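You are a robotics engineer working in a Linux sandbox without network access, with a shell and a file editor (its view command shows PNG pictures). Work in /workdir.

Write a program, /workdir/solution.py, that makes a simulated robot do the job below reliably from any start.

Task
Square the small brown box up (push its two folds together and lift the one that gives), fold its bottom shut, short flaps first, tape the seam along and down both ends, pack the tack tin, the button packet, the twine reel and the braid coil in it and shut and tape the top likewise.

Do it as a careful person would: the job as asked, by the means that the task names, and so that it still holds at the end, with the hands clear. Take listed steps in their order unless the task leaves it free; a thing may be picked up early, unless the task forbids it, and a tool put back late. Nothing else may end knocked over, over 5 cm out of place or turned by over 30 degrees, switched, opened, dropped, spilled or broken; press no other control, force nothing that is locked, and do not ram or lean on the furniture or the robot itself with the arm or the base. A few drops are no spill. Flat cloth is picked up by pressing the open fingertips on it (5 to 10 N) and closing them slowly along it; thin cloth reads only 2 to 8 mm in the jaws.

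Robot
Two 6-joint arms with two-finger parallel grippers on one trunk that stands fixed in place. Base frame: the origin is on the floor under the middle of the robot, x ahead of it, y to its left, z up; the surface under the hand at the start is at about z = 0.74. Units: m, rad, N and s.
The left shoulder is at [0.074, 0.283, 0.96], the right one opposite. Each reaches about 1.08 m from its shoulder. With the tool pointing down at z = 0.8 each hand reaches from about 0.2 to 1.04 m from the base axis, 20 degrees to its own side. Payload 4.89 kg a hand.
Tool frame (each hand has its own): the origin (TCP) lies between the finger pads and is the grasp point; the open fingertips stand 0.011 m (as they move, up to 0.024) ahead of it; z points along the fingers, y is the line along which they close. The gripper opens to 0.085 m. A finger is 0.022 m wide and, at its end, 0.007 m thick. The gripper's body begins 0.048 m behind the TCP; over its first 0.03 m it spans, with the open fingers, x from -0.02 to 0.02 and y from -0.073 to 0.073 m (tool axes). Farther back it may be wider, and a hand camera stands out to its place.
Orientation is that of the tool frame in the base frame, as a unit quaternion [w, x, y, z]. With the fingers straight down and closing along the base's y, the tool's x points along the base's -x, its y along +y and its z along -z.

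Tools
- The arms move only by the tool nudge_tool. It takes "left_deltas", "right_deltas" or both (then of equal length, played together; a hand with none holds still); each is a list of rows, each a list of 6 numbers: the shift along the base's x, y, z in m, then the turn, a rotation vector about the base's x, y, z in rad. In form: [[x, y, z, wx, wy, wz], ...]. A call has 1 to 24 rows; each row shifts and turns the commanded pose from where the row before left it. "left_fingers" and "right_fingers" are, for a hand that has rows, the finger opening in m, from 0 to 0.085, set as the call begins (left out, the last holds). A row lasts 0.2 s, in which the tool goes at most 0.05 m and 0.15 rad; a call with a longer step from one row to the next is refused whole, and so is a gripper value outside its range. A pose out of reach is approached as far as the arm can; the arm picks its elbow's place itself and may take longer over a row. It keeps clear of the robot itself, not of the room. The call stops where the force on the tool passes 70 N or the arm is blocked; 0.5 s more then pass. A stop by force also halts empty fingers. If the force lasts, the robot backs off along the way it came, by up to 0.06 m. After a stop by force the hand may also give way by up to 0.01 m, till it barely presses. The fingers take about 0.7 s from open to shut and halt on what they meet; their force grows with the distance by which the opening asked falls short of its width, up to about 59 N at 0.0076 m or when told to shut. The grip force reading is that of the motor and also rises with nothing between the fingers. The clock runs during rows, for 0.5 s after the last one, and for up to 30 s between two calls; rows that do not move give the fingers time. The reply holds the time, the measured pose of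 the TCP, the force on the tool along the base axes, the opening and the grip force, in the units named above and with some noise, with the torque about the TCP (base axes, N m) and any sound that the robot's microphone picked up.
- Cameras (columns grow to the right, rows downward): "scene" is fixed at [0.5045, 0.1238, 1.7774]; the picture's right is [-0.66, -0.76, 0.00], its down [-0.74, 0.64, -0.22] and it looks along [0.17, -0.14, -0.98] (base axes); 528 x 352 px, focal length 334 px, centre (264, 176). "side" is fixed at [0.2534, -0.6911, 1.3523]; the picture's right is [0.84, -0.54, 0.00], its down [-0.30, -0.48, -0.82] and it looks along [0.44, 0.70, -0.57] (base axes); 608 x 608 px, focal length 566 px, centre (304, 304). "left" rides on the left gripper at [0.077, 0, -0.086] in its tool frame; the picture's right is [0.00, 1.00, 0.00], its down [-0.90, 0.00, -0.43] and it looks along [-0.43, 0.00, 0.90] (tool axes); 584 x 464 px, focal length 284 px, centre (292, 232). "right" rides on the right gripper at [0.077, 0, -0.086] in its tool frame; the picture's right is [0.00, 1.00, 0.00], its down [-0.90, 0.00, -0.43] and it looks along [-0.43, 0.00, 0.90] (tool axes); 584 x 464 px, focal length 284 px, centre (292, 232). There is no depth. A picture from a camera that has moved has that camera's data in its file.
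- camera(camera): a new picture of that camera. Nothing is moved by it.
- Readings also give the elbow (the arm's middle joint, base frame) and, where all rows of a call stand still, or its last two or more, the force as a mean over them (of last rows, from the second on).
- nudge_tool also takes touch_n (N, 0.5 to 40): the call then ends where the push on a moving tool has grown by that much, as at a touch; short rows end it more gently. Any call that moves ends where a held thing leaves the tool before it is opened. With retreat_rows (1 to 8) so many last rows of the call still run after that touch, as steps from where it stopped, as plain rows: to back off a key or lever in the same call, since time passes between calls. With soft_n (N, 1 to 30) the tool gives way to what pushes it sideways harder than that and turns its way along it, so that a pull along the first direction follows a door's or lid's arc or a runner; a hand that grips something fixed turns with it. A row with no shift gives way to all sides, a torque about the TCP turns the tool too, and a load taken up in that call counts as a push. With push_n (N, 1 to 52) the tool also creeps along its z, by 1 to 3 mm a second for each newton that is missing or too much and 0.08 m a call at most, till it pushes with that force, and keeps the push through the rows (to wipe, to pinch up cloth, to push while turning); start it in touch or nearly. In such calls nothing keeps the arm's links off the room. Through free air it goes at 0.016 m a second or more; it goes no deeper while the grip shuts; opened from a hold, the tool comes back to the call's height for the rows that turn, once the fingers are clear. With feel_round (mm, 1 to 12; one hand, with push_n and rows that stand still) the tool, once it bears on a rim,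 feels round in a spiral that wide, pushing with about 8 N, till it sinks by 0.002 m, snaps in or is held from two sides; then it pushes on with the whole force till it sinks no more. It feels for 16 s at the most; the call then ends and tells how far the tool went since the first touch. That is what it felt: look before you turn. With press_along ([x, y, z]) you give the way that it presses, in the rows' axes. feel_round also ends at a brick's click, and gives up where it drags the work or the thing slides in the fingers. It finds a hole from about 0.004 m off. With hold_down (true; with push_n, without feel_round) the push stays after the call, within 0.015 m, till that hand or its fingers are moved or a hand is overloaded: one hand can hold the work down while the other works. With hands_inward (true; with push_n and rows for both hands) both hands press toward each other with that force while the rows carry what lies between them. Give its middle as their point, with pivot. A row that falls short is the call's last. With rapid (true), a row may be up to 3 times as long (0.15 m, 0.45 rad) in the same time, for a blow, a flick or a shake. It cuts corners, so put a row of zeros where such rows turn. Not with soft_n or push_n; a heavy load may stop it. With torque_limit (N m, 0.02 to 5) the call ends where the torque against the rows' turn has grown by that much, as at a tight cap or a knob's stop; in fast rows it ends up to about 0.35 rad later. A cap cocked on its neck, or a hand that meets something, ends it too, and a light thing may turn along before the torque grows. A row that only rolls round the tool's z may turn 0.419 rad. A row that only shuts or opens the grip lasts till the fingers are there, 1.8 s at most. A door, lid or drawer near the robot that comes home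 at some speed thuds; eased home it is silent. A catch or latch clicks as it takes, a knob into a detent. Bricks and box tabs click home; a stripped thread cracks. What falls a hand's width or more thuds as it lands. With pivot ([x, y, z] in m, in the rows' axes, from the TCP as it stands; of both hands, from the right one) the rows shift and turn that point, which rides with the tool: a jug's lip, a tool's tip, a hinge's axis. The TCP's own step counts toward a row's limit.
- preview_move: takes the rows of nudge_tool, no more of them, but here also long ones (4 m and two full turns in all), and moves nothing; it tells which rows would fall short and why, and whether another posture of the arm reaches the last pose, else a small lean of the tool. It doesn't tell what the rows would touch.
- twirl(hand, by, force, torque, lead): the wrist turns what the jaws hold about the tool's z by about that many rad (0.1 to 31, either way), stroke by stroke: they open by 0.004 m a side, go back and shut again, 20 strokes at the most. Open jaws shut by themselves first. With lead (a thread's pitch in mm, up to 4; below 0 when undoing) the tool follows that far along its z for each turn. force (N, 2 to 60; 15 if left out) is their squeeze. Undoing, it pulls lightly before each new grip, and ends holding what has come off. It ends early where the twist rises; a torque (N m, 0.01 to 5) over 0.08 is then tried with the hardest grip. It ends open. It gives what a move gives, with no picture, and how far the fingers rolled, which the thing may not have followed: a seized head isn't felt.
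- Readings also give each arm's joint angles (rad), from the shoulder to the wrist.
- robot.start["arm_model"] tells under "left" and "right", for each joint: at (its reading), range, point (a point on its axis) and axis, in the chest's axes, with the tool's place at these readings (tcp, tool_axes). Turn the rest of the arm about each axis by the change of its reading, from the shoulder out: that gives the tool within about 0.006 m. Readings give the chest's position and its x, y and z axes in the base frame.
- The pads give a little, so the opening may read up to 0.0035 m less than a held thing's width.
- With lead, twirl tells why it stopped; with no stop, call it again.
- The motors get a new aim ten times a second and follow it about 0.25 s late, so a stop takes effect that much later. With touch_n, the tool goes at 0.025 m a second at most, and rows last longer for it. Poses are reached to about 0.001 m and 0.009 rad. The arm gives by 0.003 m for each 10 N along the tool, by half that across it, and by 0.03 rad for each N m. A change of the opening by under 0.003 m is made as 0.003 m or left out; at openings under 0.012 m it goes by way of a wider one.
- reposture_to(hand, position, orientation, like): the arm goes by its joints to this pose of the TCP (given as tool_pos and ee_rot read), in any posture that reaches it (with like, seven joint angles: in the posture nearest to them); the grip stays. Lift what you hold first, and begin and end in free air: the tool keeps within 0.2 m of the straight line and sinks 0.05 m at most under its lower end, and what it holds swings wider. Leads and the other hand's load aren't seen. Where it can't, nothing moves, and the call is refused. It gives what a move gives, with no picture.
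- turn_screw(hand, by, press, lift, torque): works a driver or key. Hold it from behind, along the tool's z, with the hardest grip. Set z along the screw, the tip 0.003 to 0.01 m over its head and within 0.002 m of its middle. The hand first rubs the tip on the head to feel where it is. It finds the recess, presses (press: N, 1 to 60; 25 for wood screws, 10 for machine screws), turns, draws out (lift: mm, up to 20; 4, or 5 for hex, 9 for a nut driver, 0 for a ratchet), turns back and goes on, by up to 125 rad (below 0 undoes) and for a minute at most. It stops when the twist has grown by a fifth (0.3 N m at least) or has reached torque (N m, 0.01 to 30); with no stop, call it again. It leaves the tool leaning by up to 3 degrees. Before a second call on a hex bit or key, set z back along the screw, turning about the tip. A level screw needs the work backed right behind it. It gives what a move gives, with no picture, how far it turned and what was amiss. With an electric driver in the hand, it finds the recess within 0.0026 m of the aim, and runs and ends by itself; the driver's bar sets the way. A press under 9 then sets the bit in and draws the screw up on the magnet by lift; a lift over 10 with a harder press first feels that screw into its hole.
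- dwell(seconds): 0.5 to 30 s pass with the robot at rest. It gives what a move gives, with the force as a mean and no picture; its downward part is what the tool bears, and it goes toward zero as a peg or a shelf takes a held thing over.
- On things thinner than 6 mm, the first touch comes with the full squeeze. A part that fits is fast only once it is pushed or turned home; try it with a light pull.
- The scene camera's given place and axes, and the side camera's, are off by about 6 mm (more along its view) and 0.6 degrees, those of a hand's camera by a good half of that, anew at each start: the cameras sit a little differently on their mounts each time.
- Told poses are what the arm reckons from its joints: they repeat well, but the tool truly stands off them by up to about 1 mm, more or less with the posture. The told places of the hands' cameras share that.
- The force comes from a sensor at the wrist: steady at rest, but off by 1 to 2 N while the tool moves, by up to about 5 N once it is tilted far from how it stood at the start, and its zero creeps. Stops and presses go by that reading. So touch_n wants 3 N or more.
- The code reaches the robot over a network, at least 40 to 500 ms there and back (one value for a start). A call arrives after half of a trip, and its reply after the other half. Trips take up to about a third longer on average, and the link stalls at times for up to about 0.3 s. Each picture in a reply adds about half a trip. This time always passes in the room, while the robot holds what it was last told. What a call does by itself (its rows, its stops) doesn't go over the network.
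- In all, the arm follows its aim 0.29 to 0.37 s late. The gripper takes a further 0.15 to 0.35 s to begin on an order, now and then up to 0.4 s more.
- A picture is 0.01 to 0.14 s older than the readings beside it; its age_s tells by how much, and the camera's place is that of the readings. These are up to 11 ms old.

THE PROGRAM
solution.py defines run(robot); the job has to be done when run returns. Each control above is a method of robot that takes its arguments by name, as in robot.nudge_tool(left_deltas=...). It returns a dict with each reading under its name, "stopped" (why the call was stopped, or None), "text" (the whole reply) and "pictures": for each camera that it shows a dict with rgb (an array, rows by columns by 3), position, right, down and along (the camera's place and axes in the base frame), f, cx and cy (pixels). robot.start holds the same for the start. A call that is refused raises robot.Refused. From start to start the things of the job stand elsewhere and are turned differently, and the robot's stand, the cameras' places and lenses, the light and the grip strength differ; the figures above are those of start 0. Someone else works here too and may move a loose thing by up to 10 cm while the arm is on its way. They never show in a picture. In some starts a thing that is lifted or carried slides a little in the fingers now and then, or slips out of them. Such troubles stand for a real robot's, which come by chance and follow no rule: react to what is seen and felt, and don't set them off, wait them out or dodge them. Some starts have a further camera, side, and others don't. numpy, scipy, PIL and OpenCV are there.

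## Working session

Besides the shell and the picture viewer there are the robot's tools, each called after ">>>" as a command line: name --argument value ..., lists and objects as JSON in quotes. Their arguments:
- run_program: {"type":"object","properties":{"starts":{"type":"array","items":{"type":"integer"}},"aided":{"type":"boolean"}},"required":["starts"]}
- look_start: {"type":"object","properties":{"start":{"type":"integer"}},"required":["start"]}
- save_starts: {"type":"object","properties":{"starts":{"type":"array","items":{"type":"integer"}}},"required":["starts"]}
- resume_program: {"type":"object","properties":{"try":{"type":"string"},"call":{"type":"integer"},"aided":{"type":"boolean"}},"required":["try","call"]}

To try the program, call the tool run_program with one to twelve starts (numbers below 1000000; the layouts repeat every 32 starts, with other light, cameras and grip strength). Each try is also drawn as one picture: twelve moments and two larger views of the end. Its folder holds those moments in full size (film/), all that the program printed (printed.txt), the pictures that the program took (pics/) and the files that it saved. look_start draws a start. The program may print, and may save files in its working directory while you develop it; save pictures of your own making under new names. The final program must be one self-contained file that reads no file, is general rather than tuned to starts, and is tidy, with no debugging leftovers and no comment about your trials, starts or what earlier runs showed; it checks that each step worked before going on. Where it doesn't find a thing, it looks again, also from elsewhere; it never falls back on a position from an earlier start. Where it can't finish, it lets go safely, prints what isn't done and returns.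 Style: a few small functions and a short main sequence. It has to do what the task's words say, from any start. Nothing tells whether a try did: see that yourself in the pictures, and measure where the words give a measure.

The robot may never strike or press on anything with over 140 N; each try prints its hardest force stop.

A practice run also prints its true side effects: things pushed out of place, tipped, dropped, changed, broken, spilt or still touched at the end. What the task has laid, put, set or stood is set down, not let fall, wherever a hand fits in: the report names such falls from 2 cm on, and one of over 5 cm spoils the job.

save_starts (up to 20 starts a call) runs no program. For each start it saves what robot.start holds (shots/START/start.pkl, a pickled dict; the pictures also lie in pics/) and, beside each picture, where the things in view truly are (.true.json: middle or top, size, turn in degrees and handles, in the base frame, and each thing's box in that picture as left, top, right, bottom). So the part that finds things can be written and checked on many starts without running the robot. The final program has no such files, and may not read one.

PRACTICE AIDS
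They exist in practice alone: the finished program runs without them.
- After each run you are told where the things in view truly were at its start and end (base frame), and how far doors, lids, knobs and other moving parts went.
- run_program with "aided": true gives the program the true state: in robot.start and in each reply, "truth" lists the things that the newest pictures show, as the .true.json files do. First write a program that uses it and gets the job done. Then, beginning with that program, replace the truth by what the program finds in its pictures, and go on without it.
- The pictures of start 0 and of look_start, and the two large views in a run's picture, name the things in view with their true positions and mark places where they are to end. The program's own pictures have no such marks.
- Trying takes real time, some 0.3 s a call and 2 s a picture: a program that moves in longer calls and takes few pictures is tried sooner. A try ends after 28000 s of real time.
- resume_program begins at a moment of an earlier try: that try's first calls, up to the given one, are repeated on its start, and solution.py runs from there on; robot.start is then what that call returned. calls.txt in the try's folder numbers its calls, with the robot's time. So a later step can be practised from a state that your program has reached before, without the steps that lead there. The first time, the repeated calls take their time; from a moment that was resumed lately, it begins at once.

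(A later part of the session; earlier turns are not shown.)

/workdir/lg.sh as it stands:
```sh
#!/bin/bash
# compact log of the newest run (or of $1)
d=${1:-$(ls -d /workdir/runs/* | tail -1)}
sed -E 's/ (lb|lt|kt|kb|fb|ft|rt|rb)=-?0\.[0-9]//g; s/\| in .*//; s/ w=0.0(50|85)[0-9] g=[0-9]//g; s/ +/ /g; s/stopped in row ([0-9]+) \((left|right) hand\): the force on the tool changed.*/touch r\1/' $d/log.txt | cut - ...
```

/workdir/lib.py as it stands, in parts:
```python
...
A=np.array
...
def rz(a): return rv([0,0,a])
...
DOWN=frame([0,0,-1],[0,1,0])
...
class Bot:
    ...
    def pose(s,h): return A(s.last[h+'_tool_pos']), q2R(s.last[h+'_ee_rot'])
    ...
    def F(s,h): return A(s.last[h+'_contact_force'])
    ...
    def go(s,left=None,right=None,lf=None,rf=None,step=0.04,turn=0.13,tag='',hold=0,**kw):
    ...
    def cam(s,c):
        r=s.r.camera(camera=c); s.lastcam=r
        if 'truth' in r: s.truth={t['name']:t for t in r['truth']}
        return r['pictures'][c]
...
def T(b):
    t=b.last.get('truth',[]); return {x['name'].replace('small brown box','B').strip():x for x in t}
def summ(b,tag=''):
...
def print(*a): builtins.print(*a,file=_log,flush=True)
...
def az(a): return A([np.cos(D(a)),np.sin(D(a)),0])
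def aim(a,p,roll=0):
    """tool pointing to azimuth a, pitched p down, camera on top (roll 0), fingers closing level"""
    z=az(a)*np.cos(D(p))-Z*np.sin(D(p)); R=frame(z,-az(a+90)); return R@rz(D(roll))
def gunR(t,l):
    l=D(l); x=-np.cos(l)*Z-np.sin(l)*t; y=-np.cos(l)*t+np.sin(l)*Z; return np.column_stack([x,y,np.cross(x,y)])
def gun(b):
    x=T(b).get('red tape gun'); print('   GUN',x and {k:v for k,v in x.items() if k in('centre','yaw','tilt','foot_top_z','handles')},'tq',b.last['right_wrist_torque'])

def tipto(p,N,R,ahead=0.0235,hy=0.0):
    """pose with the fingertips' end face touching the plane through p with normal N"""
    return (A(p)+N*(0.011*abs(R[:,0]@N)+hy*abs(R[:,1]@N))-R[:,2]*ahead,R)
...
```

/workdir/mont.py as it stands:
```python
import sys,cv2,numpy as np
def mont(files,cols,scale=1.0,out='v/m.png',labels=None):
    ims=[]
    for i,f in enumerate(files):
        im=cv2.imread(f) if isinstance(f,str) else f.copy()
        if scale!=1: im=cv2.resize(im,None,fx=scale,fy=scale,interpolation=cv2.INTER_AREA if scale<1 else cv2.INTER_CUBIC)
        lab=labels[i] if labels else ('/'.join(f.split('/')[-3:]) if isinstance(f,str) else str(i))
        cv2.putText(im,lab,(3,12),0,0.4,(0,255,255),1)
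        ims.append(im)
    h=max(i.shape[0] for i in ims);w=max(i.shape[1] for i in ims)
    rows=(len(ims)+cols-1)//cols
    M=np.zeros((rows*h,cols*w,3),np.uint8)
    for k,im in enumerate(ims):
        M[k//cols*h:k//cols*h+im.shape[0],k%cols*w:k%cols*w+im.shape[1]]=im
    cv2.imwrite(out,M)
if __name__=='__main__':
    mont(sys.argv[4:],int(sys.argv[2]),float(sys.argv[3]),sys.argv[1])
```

View /workdir/v/b.png

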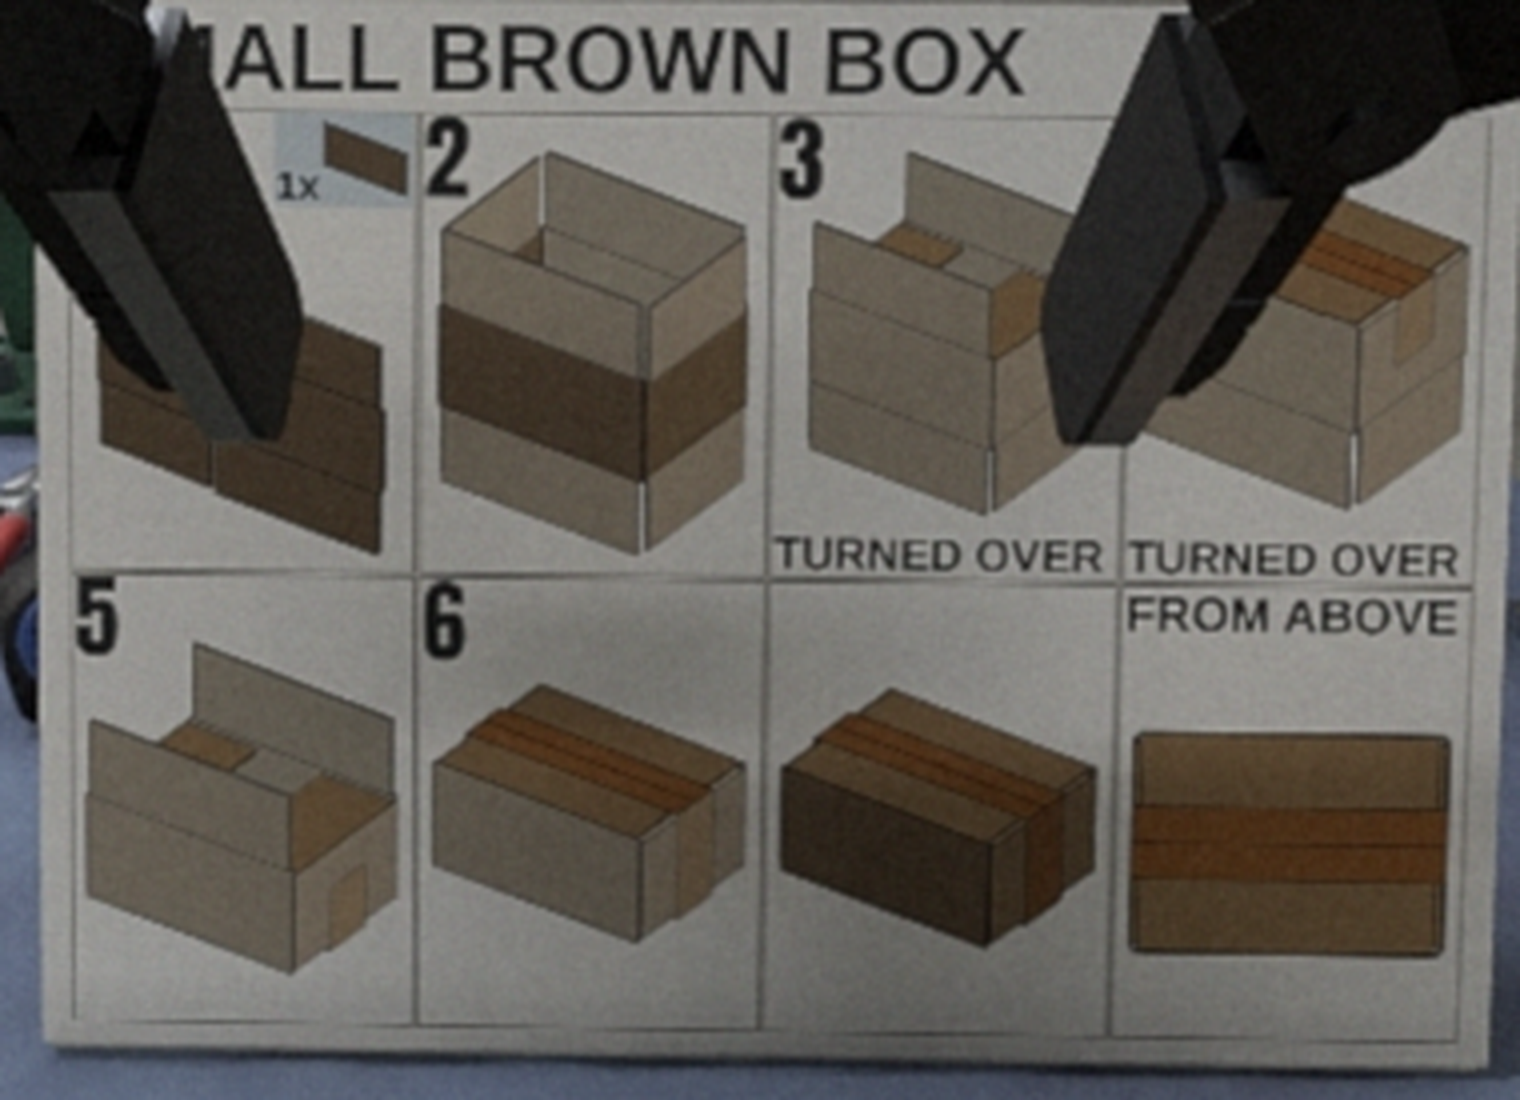

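```bash
cd /workdir; W=260 ./lg.sh; ls runs/023_start5/pics; python3 mont.py v/a.png 3 1.0 runs/023_start5/pics/*.png
```

```text
 TR lb=92.0 lw=89.3 kb=90.5 fb=90.4 kw=90.7 rb=95.5 | B [0.61, -0.289, 0.865] yaw -43.0 tilt 90 
 roller s=-0.1153 n=-0.0007 z=0.8686 Ft=0.9 Fz=-6.2 ['heard'] ['red tape gun']
3, 0.326]
right_contact_force: [-1.2, 0.0, -6.2]
right_wrist_torque: [0.24, -0.26, -0.15]
right_grip_width: 0.022
right_grip_force: 46.8
right_joint angles: [-0.442, 0.822, 0.0, 1.662, 4.044, 0.335, 0.154]
right_elbow: [0.3441, -0.5472, 1.2498]
right joints allow a turn about the tool's z of: [2.793, -3.142]
chest position: [-0.0004, -0.0, 0.9599]
chest axes: [[1.0, 0.0, 0.0003], [0.0, 1.0, -0.0001], [-0.0003, 0.0001, 1.0]]
heard: rip
touch r7
t=313.5 | r p=[ 0.7859 -0.3615 1.0369] err=[ 0.5 -1.4 0.3]/0.016 F=[ 0.7 -2.7 -6.6] w=0.0220 g=47
 roller s=-0.1157 n=0.0007 z=0.8666 Ft=-2.4 Fz=-6.6 [] ['red tape gun']
 GUN {'centre': [0.797, -0.366, 0.999], 'yaw': 133.0, 'tilt': 91, 'foot_top_z': [0.837, 1.16], 'handles': [[0.795, -0.365, 1.094]]} tq [-0.05, -0.68, -0.21]
 TR lb=92.0 lw=89.3 kb=90.5 fb=90.4 kw=90.7 rb=95.5 | B [0.61, -0.289, 0.865] yaw -43.0 tilt 90 
t=315.2 | r p=[ 0.7847 -0.3592 1.0368] err=[ 1.5 -1.2 0.2]/0.022 F=[ 2.6 -3.3 -6.5] w=0.0220 g=46
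 roller s=-0.1145 n=0.0015 z=0.8660 Ft=-4.2 Fz=-6.5 [] ['red tape gun']
 GUN {'centre': [0.796, -0.364, 0.999], 'yaw': 133.0, 'tilt': 91, 'foot_top_z': [0.837, 1.16], 'handles': [[0.793, -0.362, 1.094]]} tq [-0.32, -0.91, -0.28]
 TR lb=92.0 lw=89.2 kb=90.5 fb=90.4 kw=90.8 rb=95.5 | B [0.61, -0.288, 0.865] yaw -43.0 tilt 90 
t=317.8 | r p=[ 0.7844 -0.3587 1.059 ] err=[ 1.2 -0.7 -0.6]/0.021 F=[ 2.2 -3.3 -7.8] w=0.0220 g=48
 roller s=-0.1140 n=0.0016 z=0.8882 Ft=-3.9 Fz=-7.8 ['heard'] ['red tape gun']
 GUN {'centre': [0.796, -0.364, 1.021], 'yaw': 133.0, 'tilt': 91, 'foot_top_z': [0.859, 1.182], 'handles': [[0.793, -0.362, 1.116]]} tq [-0.26, -0.94, -0.29]
t=320.5 | r p=[ 0.7844 -0.3589 1.0844] err=[ 1.2 -0.9 -0.2]/0.016 F=[ 2.3 -3.6 -5. ] w=0.0220 g=47
 roller s=-0.1129 n=0.0017 z=0.9141 Ft=-4.1 Fz=-5.0 ['heard'] ['red tape gun']
 GUN {'centre': [0.796, -0.364, 1.046], 'yaw': 132.0, 'tilt': 91, 'foot_top_z': [0.884, 1.208], 'handles': [[0.793, -0.362, 1.141]]} tq [-0.1, -0.78, -0.14]
 TR lb=92.0 lw=89.2 kb=90.5 fb=90.4 kw=90.8 rb=95.5 | B [0.61, -0.288, 0.865] yaw -43.0 tilt 90 
t=323.5 | r p=[ 0.7731 -0.348 1.0951] err=[0.1 0.4 0.5]/0.017 F=[-1.1 0.6 -4.9] w=0.0220 g=46
 roller s=-0.0923 n=0.0014 z=0.9266 Ft=1.2 Fz=-4.9 ['heard'] ['red tape gun']
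 GUN {'centre': [0.784, -0.352, 1.056], 'yaw': 134.0, 'tilt': 91, 'foot_top_z': [0.894, 1.219], 'handles': [[0.783, -0.352, 1.152]]} tq [0.44, -0.13, -0.13]
 TR lb=92.0 lw=89.2 kb=90.5 fb=90.5 kw=90.8 rb=95.5 | B [0.61, -0.288, 0.865] yaw -43.0 tilt 90 
t=326.6 | r p=[ 0.7252 -0.3031 1.0951] err=[-0.5 0.4 0.5]/0.017 F=[-1.2 0.5 -4.7] w=0.0220 g=47
 roller s=-0.0268 n=0.0012 z=0.9266 Ft=1.2 Fz=-4.7 ['heard'] ['red tape gun']
 GUN {'centre': [0.736, -0.307, 1.056], 'yaw': 133.0, 'tilt': 91, 'foot_top_z': [0.894, 1.219], 'handles': [[0.735, -0.308, 1.151]]} tq [0.56, -0.15, -0.12]
 TR lb=92.0 lw=89.2 kb=90.5 fb=90.5 kw=90.8 rb=95.5 | B [0.61, -0.288, 0.865] yaw -43.0 tilt 90 
, -0.113]
left_elbow: [0.2709, 0.2539, 1.2888]
right_tool_pos: [0.7252, -0.3031, 1.0951]
right_ee_rot: [0.623, -0.214, 0.672, 0.339]
right_contact_force: [-1.2, 0.5, -4.7]
right_mean force: [-1.05, 0.29, -4.49]
right_wrist_torque: [0.56, -0.15, -0.12]
right_grip_width: 0.022
right_grip_force: 46.8
right_joint angles: [-0.386, 0.621, 0.0, 1.869, 4.077, 0.377, 0.204]
right_elbow: [0.2919, -0.5071, 1.3048]
right joints allow a turn about the tool's z of: [2.793, -3.142]
chest position: [-0.0004, -0.0, 0.9599]
chest axes: [[1.0, 0.0, 0.0003], [0.0, 1.0, -0.0001], [-0.0003, 0.0001, 1.0]]
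heard: rip
140_left.json
140_left.png
142_side.json
142_side.png
147_side.json
147_side.png
148_left.json
148_left.png
149_right.json
149_right.png
```

View /workdir/v/a.png

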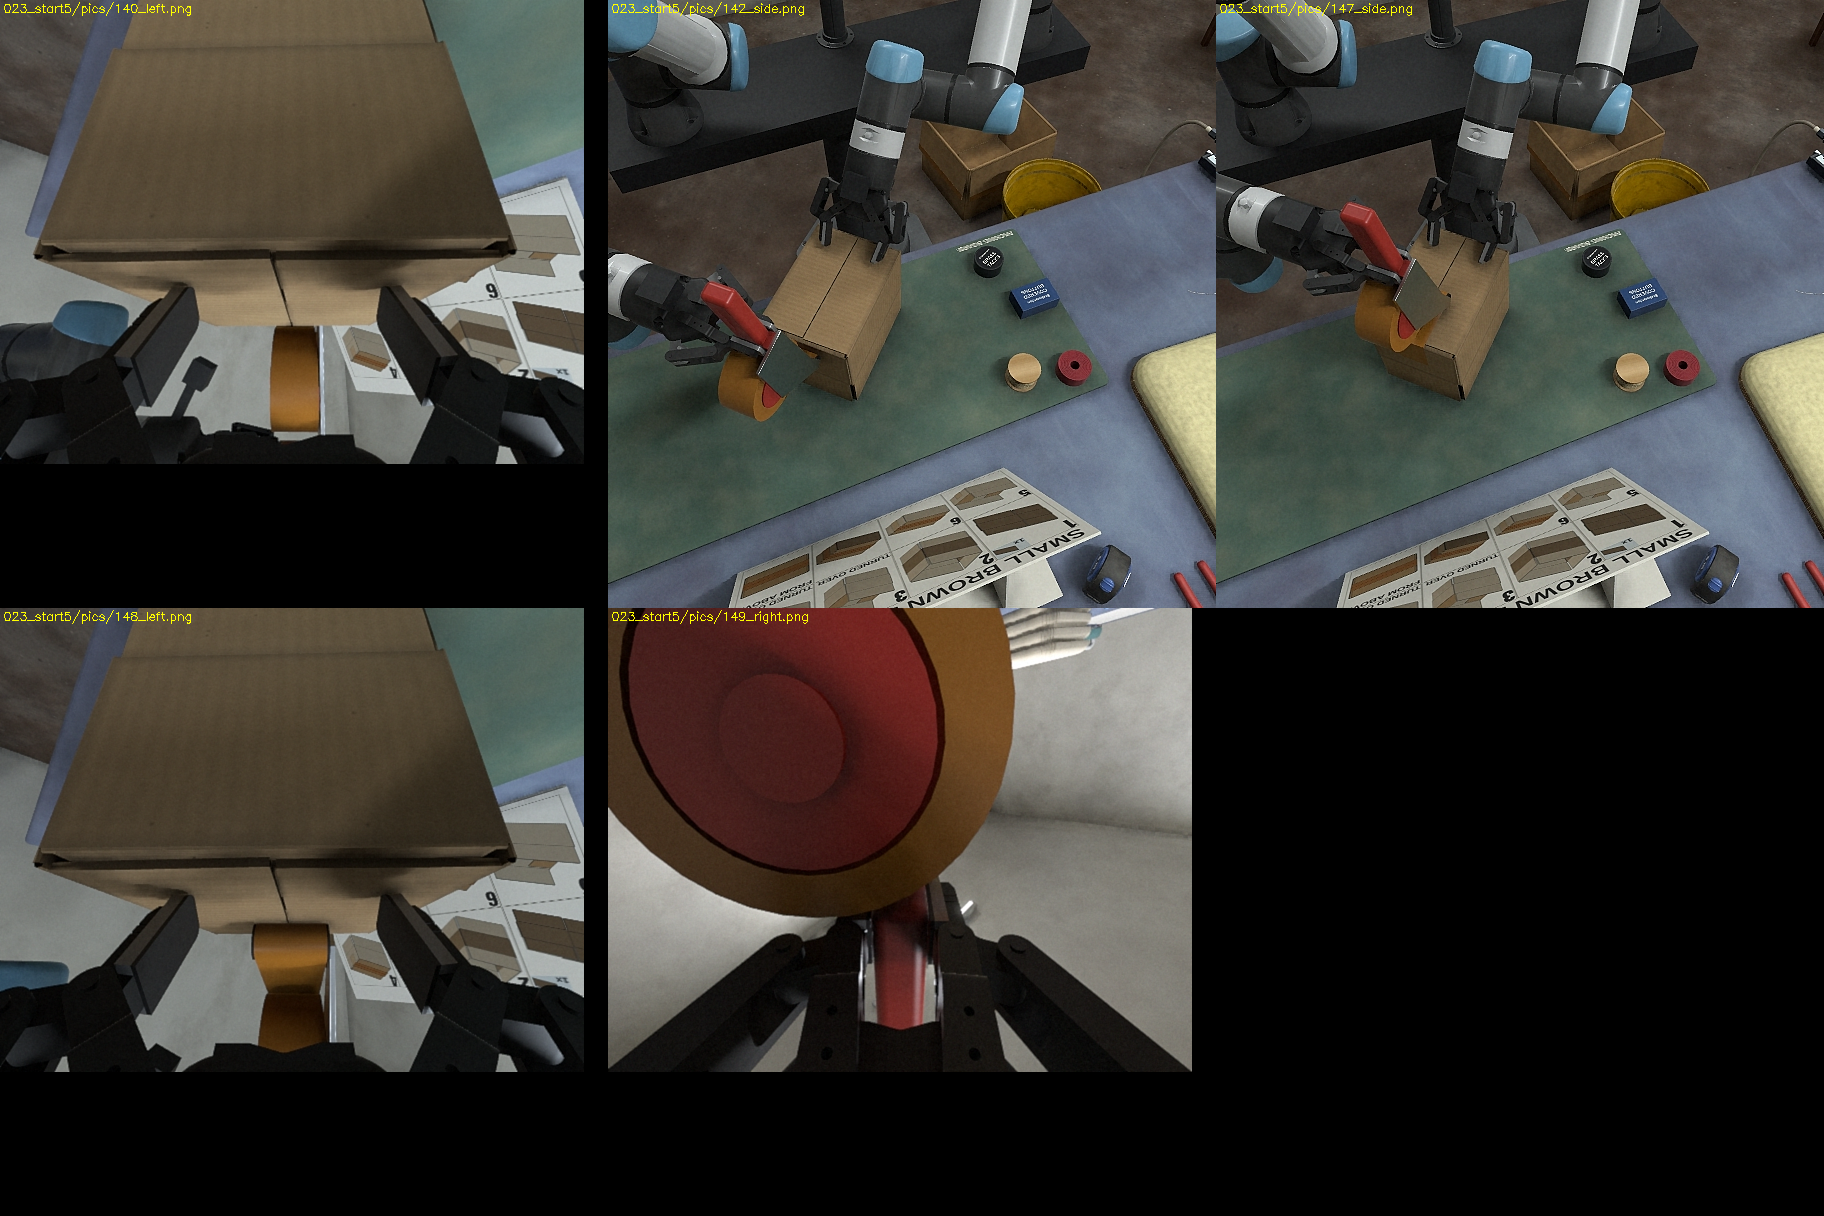

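```bash
cd /workdir; python3 - <<'E'
from PIL import Image
a=Image.open('runs/023_start5/pics/147_side.png').crop((110,200,320,420)).resize((840,880),Image.LANCZOS)
b=Image.open('runs/023_start5/pics/142_side.png').crop((110,220,320,440)).resize((840,880),Image.LANCZOS)
o=Image.new('RGB',(1680,880)); o.paste(b,(0,0)); o.paste(a,(840,0)); o.save('v/a.png')
E
ls runs/023_start5/film
```

```text
00_225s.png
01_245s.png
02_245s.png
03_260s.png
04_275s.png
05_275s.png
06_293s.png
07_293s.png
08_309s.png
09_327s.png
10_327s.png
11_327s.png
```

View /workdir/v/a.png

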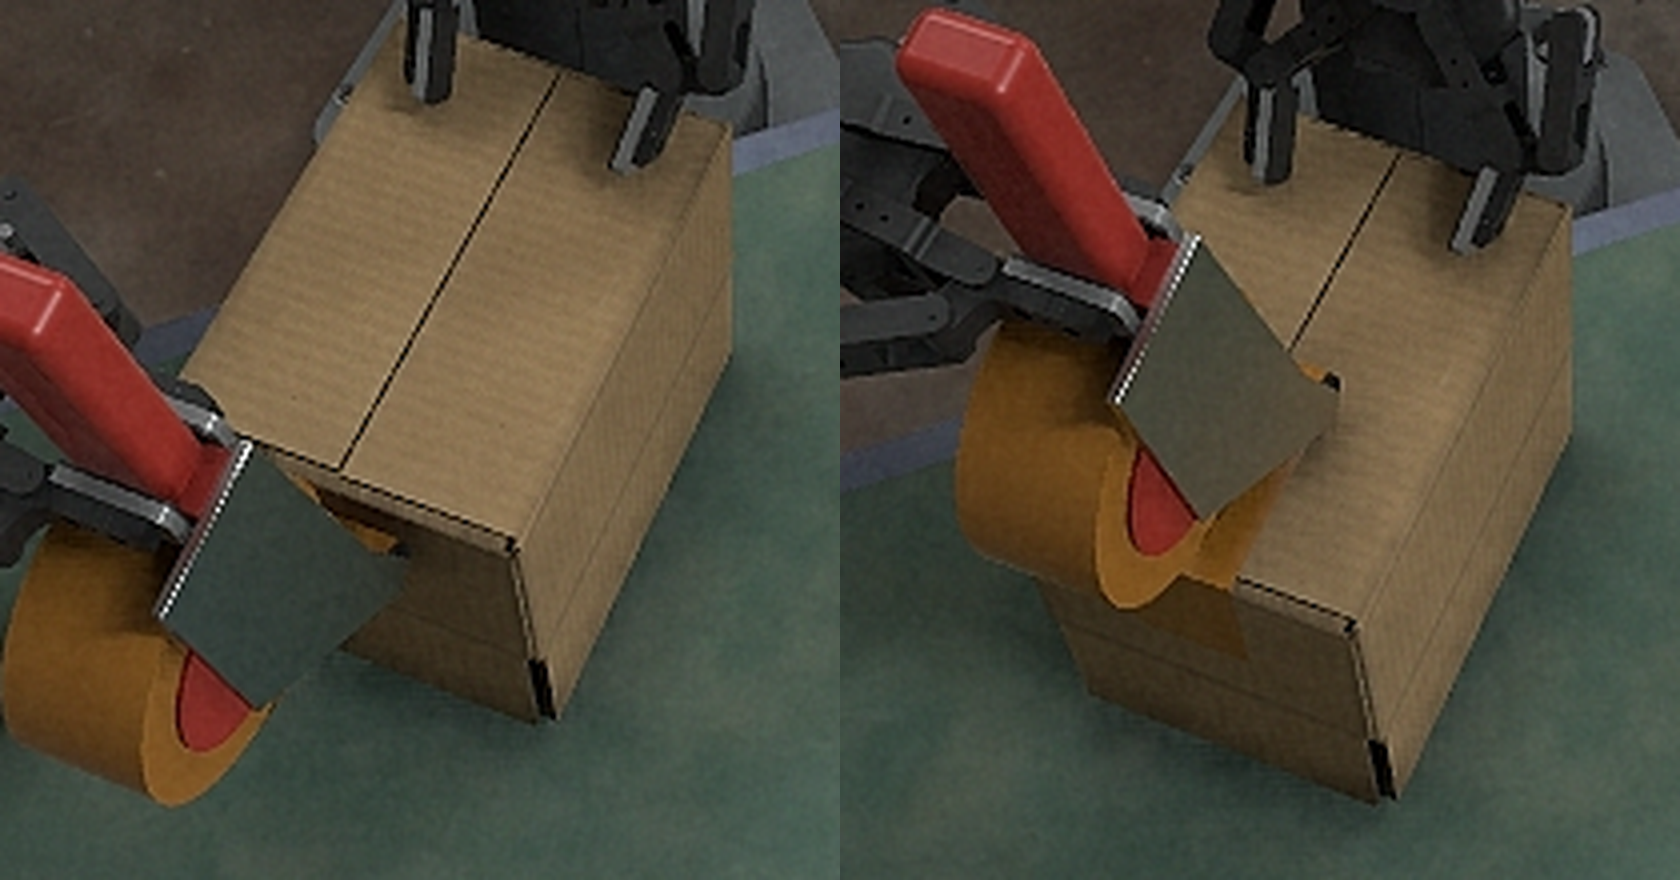

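```bash
cd /workdir; tail -2 runs/023_start5/calls.txt
cat > solution.py <<'E'
import sys,os
sys.path.insert(0,'/workdir')
from lib import *
def run(robot):
    b=Bot(robot); summ(b)
    C=A([0.659,-0.236,0]); t=az(136.5); n=az(46.5)
    gp=A([-0.178,0.033,0.003]); gR=DOWN@rz(np.pi)
    up=lambda q,h,o=0:(q[0]+Z*h+o,q[1])
    def hand(s,z,l):
        R=gunR(t,l); return (C+t*s+Z*z+R@gp,R@gR)
    def roller():
        P,R=b.pose('right'); p=P-R@gR.T@gp-C; F=b.F('right'); print('   roller s=%.4f n=%.4f z=%.4f Ft=%.1f Fz=%.1f'%(p@t,p@n,p[2],F@t,F[2]), b.last.get('heard')); return p
    b.go(left=up(b.cmd['left'],0.05),step=0.01,hold=5); summ(b); b.cam('side')
    RL=aim(-110,55,180)
    q=tipto(C-0.0*t+0.056*n+Z*0.917,Z,RL)
    b.go(left=[up(b.cmd['left'],0.05,n*0.1),up(q,0.06,n*0.06)],lf=0.0); summ(b)
    b.go(left=up(q,0.003),step=0.01)
    b.go(left=(None,None),push_n=18,press_along=[0,0,-1],hold_down=True,hold=8); summ(b)
    b.go(right=hand(0.03,0.925,20),step=0.012,turn=0.07,hold=2); roller(); summ(b)
    b.go(right=hand(0.095,0.925,50),step=0.012,turn=0.07,hold=2); roller(); summ(b); b.cam('side')
    b.go(right=[hand(0.104,0.925,50),hand(0.110,0.921,50),hand(0.112,0.912,50)],step=0.004,hold=2); roller(); summ(b)
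    b.go(right=hand(0.111,0.865,50),step=0.008,hold=2); roller(); summ(b); b.cam('scene')
    for l in (44,38,34,30,26):
        b.go(right=hand(0.111,0.865,l),step=0.008,hold=2,tag=str(l)); roller(); summ(b); gun(b)
    b.go(right=hand(0.17,0.865,26),step=0.008,hold=2); roller(); summ(b)
    b.cam('side'); b.cam('left');b.cam('scene')
E
```

```text
109 326.9 s camera
110 327.1 s camera
```

>>> resume_program --try "runs/023_start5" --call 110 --aided true

```text
start 5: the program ran to its end; ended at 362 s after 20 calls; force stops 0; side effects: trim carton back bottom is still touched; trim gun is still touched; picture: runs/024_start5/film.png
truly, at the start (base frame, m): small brown box middle [0.725, -0.21, 0.748], turned -90.0 degrees; tack tin middle [0.617, 0.068, 0.761], turned 115.0 degrees; small brown box inside top [0.683, -0.21, 0.819], turned -90.0 degrees; button packet middle [0.72, 0.11, 0.761], turned -90.0 degrees; twine reel middle [0.845, 0.021, 0.765], turned 82.0 degrees; braid coil middle [0.867, 0.107, 0.758], turned -62.0 degrees; small brown box back wall middle [0.725, -0.35, 0.757], turned to 178.0 degrees (shut 90.0, open 0.0); small brown box back bottom flap middle [0.641, -0.35, 0.757], turned to 0.0 degrees (shut 90.0, open 0.0); small brown box back top flap middle [0.809, -0.35, 0.757], turned to 0.0 degrees (shut 90.0, open 0.0); packing board middle [0.73, -0.28, 0.743], turned -90.0 degrees; red tape gun middle [0.728, -0.605, 0.775], turned 0.0 degrees; small brown box front bottom flap middle [0.641, -0.21, 0.748], turned to 0.0 degrees (shut 90.0, open 0.0); small brown box left wall middle [0.725, -0.18, 0.754], turned to 2.0 degrees (shut 90.0, open 0.0); small brown box left bottom flap middle [0.645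, -0.18, 0.754], turned to 0.0 degrees (shut 90.0, open 0.0); small brown box front top flap middle [0.809, -0.21, 0.748], turned to 0.0 degrees (shut 90.0, open 0.0); small brown box left top flap middle [0.805, -0.18, 0.754], turned to 0.0 degrees (shut 90.0, open 0.0)
truly, at the end (base frame, m): small brown box middle [0.612, -0.289, 0.865], turned -43.0 degrees; tack tin middle [0.617, 0.068, 0.761], turned 115.0 degrees; small brown box inside top [0.661, -0.237, 0.907], turned -43.0 degrees; button packet middle [0.72, 0.11, 0.761], turned -90.0 degrees; twine reel middle [0.845, 0.021, 0.765], turned 82.0 degrees; braid coil middle [0.867, 0.107, 0.758], turned -62.0 degrees; small brown box back bottom flap middle [0.687, -0.211, 0.913], turned to 90.5 degrees (shut 90.0, open 0.0); red tape gun middle [0.523, -0.105, 1.015], turned -45.0 degrees; small brown box back wall middle [0.711, -0.185, 0.865], turned to 90.8 degrees (shut 90.0, open 0.0); small brown box left bottom flap middle [0.613, -0.192, 0.908], turned to 92.0 degrees (shut 90.0, open 0.0); small brown box right bottom flap middle [0.71, -0.282, 0.906], turned to 95.5 degrees (shut 90.0, open 0.0); small brown box front bottom flap middle [0.636, -0.263, 0.913], turned to 90.4 degrees (shut 90.0, open 0.0); small brown box left wall middle [0.587, -0.167, 0.865], turned to 89.2 degrees (shut 90.0, open 0.0); small brown box right wall middle [0.736, -0.307, 0.865], turned to 89.2 degrees (shut 90.0, open 0.0); small brown box back top flap middle [0.711, -0.186, 0.781], turned to 0.9 degrees (shut 90.0, open 0.0); small brown box left top flap middle [0.587, -0.167, 0.785], turned to 0.0 degrees (shut 90.0, open 0.0)
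truly, parts that move: small brown box back wall turns from 90 (shut) to 0 (open) degrees: 178 at the start, 90.7 to 178 on the way, 90.8 at the end; small brown box back bottom flap turns from 90 (shut) to 0 (open) degrees: 0 at the start, 0 to 90.5 on the way, 90.5 at the end; small brown box back top flap turns from 90 (shut) to 0 (open) degrees: 0 at the start, 0 to 0.9 on the way, 0.9 at the end; small brown box front bottom flap turns from 90 (shut) to 0 (open) degrees: 0 at the start, 0 to 90.5 on the way, 90.4 at the end; small brown box left wall turns from 90 (shut) to 0 (open) degrees: 2 at the start, 2 to 89.3 on the way, 89.2 at the end; small brown box left bottom flap turns from 90 (shut) to 0 (open) degrees: 0 at the start, 0 to 92 on the way, 92 at the end; small brown box front top flap turns from 90 (shut) to 0 (open) degrees: 0 at the start, 0 to 0 on the way, 0 at the end; small brown box left top flap turns from 90 (shut) to 0 (open) degrees: 0 at the start, 0 to 0 on the way, 0 at the end
```

```bash
cd /workdir; W=200 ./lg.sh; python3 mont.py v/a.png 3 1.0 $(ls -d runs/* | tail -1)/pics/*.png
```

```text
 TR lb=92.0 lw=89.2 kb=90.5 fb=90.5 kw=90.8 rb=95.5 rw=89.2 | B [0.61, -0.288, 0.865] yaw -43.0 tilt 90 
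t=329.1 | l p=[ 0.6147 -0.1891 0.9485] err=[0. 0. 0.]/0.000 F=[ 1.2 -1.2 -2.4] STOP: stopped in row 4 (left hand): the held thing left the tool; the commanded pose is now the measured one
 TR lb=92.0 kb=90.5 fb=90.5 lw=89.2 kw=90.8 rb=95.5 rw=89.2 | B [0.61, -0.288, 0.865] yaw -43.0 tilt 90 
t=332.6 | l p=[ 0.7433 -0.1392 1.0023] err=[-0.2 -0. -0.3]/0.003 F=[ 1. -0.5 -0.4] w=0.0000 g=35
 TR kb=90.5 kw=90.8 lb=92.0 rb=95.5 fb=90.5 lw=89.2 rw=89.2 | B [0.61, -0.288, 0.865] yaw -43.0 tilt 90 
t=335.1 | l p=[ 0.7019 -0.1829 0.9463] err=[-0.3 -0.2 0.7]/0.002 F=[ 1.3 -0.3 -0.3] w=0.0000 g=36
t=337.7 | l p=[ 0.7025 -0.1827 0.9399] err=[ 0.3 0. -5.7]/0.008 F=[-1.5 0.5 17.9] w=0.0000 g=37
 TR kb=90.5 kw=90.8 lb=92.0 rb=95.5 fb=90.5 lw=89.2 rw=89.2 | B [0.61, -0.288, 0.865] yaw -43.0 tilt 90 
t=341.5 | r p=[ 0.6129 -0.1967 1.1044] err=[-0.6 0.3 0.8]/0.006 F=[-0.9 0.4 -3.3] w=0.0220 g=47
 roller s=0.0316 n=-0.0001 z=0.9257 Ft=0.9 Fz=-3.3 rip, rip
 TR kb=90.5 kw=90.8 lb=92.0 rb=95.5 fb=90.5 lw=89.2 rw=89.2 | B [0.611, -0.288, 0.865] yaw -43.0 tilt 90 
t=345.3 | r p=[ 0.5043 -0.0929 1.0652] err=[-0.2 0.6 0.5]/0.003 F=[-1.1 1. -4.6] w=0.0220 g=47
 roller s=0.0960 n=0.0006 z=0.9252 Ft=1.5 Fz=-4.6 rip, rip
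 TR kb=90.5 kw=90.8 lb=92.0 rb=95.5 fb=90.4 lw=89.2 rw=89.2 | B [0.611, -0.288, 0.865] yaw -43.0 tilt 90 
t=348.2 | r p=[ 0.492 -0.0803 1.0519] err=[-0.2 1.5 0.2]/0.008 F=[-1.4 0.4 -6.1] w=0.0220 g=47
 roller s=0.1134 n=-0.0001 z=0.9120 Ft=1.3 Fz=-6.1 None
 TR kb=90.5 kw=90.8 lb=92.0 rb=95.5 fb=90.4 lw=89.2 rw=89.2 | B [0.611, -0.288, 0.865] yaw -43.0 tilt 90 
t=350.6 | r p=[ 0.4921 -0.0816 1.0049] err=[-0.8 0.9 0.2]/0.009 F=[-3.9 1.6 -6.8] w=0.0220 g=47
 roller s=0.1134 n=-0.0004 z=0.8642 Ft=3.9 Fz=-6.8 rip
 TR kb=90.5 kw=90.8 lb=92.0 rb=95.5 fb=90.4 lw=89.2 rw=89.2 | B [0.611, -0.288, 0.865] yaw -43.0 tilt 90 
t=352.5 44 | r p=[ 0.5032 -0.0911 1.0168] err=[-0.7 1.9 0.8]/0.004 F=[-3.1 1.9 -6.9] w=0.0220 g=47
 roller s=0.1134 n=0.0011 z=0.8655 Ft=3.6 Fz=-6.9 None
 TR kb=90.5 kw=90.8 lb=92.0 rb=95.5 fb=90.4 lw=89.2 rw=89.2 | B [0.611, -0.288, 0.865] yaw -43.0 tilt 90 
 GUN {'centre': [0.533, -0.114, 1.003], 'yaw': -44.0, 'tilt': 90, 'foot_top_z': [0.849, 1.157], 'handles': [[0.477, -0.06, 1.058]]} tq [0.71, 0.05, -0.23]
t=354.3 38 | r p=[ 0.5146 -0.1023 1.0266] err=[-1.2 1.9 1. ]/0.012 F=[-4.7 3.3 -7.5] w=0.0220 g=47
 roller s=0.1151 n=0.0005 z=0.8651 Ft=5.7 Fz=-7.5 snap
 TR kb=90.5 kw=90.8 lb=92.0 rb=95.5 fb=90.4 lw=89.2 rw=89.2 | B [0.611, -0.288, 0.865] yaw -43.0 tilt 90 
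 GUN {'centre': [0.543, -0.124, 1.009], 'yaw': -44.0, 'tilt': 89, 'foot_top_z': [0.848, 1.169], 'handles': [[0.492, -0.075, 1.073]]} tq [0.97, 0.18, -0.3]
t=355.9 34 | r p=[ 0.5229 -0.1099 1.0319] err=[-1.2 2.2 0.9]/0.016 F=[-5.1 4.3 -6.8] w=0.0220 g=47
 roller s=0.1160 n=0.0003 z=0.8647 Ft=6.7 Fz=-6.8 None
 TR kb=90.5 kw=90.8 lb=92.0 rb=95.5 fb=90.4 lw=89.2 rw=89.2 | B [0.611, -0.289, 0.865] yaw -43.0 tilt 90 
 GUN {'centre': [0.55, -0.13, 1.011], 'yaw': -45.0, 'tilt': 89, 'foot_top_z': [0.848, 1.174], 'handles': [[0.503, -0.085, 1.08]]} tq [1.05, 0.24, -0.29]
t=357.4 30 | r p=[ 0.531 -0.1177 1.0367] err=[-1.6 2.5 1. ]/0.020 F=[-6.8 5.8 -5.9] w=0.0220 g=47
 roller s=0.1173 n=0.0004 z=0.8648 Ft=8.9 Fz=-5.9 None
 TR kb=90.5 kw=90.8 lb=92.0 rb=95.5 fb=90.4 lw=89.2 rw=89.2 | B [0.612, -0.289, 0.865] yaw -43.0 tilt 90 
 GUN {'centre': [0.557, -0.137, 1.013], 'yaw': -45.0, 'tilt': 89, 'foot_top_z': [0.848, 1.178], 'handles': [[0.514, -0.095, 1.087]]} tq [1.07, 0.44, -0.38]
t=359.0 26 | r p=[ 0.5389 -0.1255 1.0414] err=[-2.4 3. 1.9]/0.022 F=[-8.8 6.1 -1.7] w=0.0220 g=46
 roller s=0.1184 n=0.0014 z=0.8660 Ft=10.6 Fz=-1.7 None
 TR kb=90.5 kw=90.8 lb=92.0 rb=95.5 fb=90.4 lw=89.2 rw=89.2 | B [0.612, -0.289, 0.865] yaw -43.0 tilt 90 
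 GUN {'centre': [0.563, -0.143, 1.016], 'yaw': -45.0, 'tilt': 90, 'foot_top_z': [0.85, 1.182], 'handles': [[0.524, -0.106, 1.094]]} tq [1.13, 0.45, -0.05]
t=361.7 | r p=[ 0.4984 -0.0863 1.0401] err=[-0.1 1.6 0.6]/0.006 F=[-1.4 0.4 -7.4] w=0.0220 g=47
 roller s=0.1719 n=0.0009 z=0.8655 Ft=1.3 Fz=-7.4 None
 TR kb=90.5 kw=90.8 lb=92.0 rb=95.5 fb=90.4 lw=89.2 rw=89.2 | B [0.612, -0.289, 0.865] yaw -43.0 tilt 90 
```

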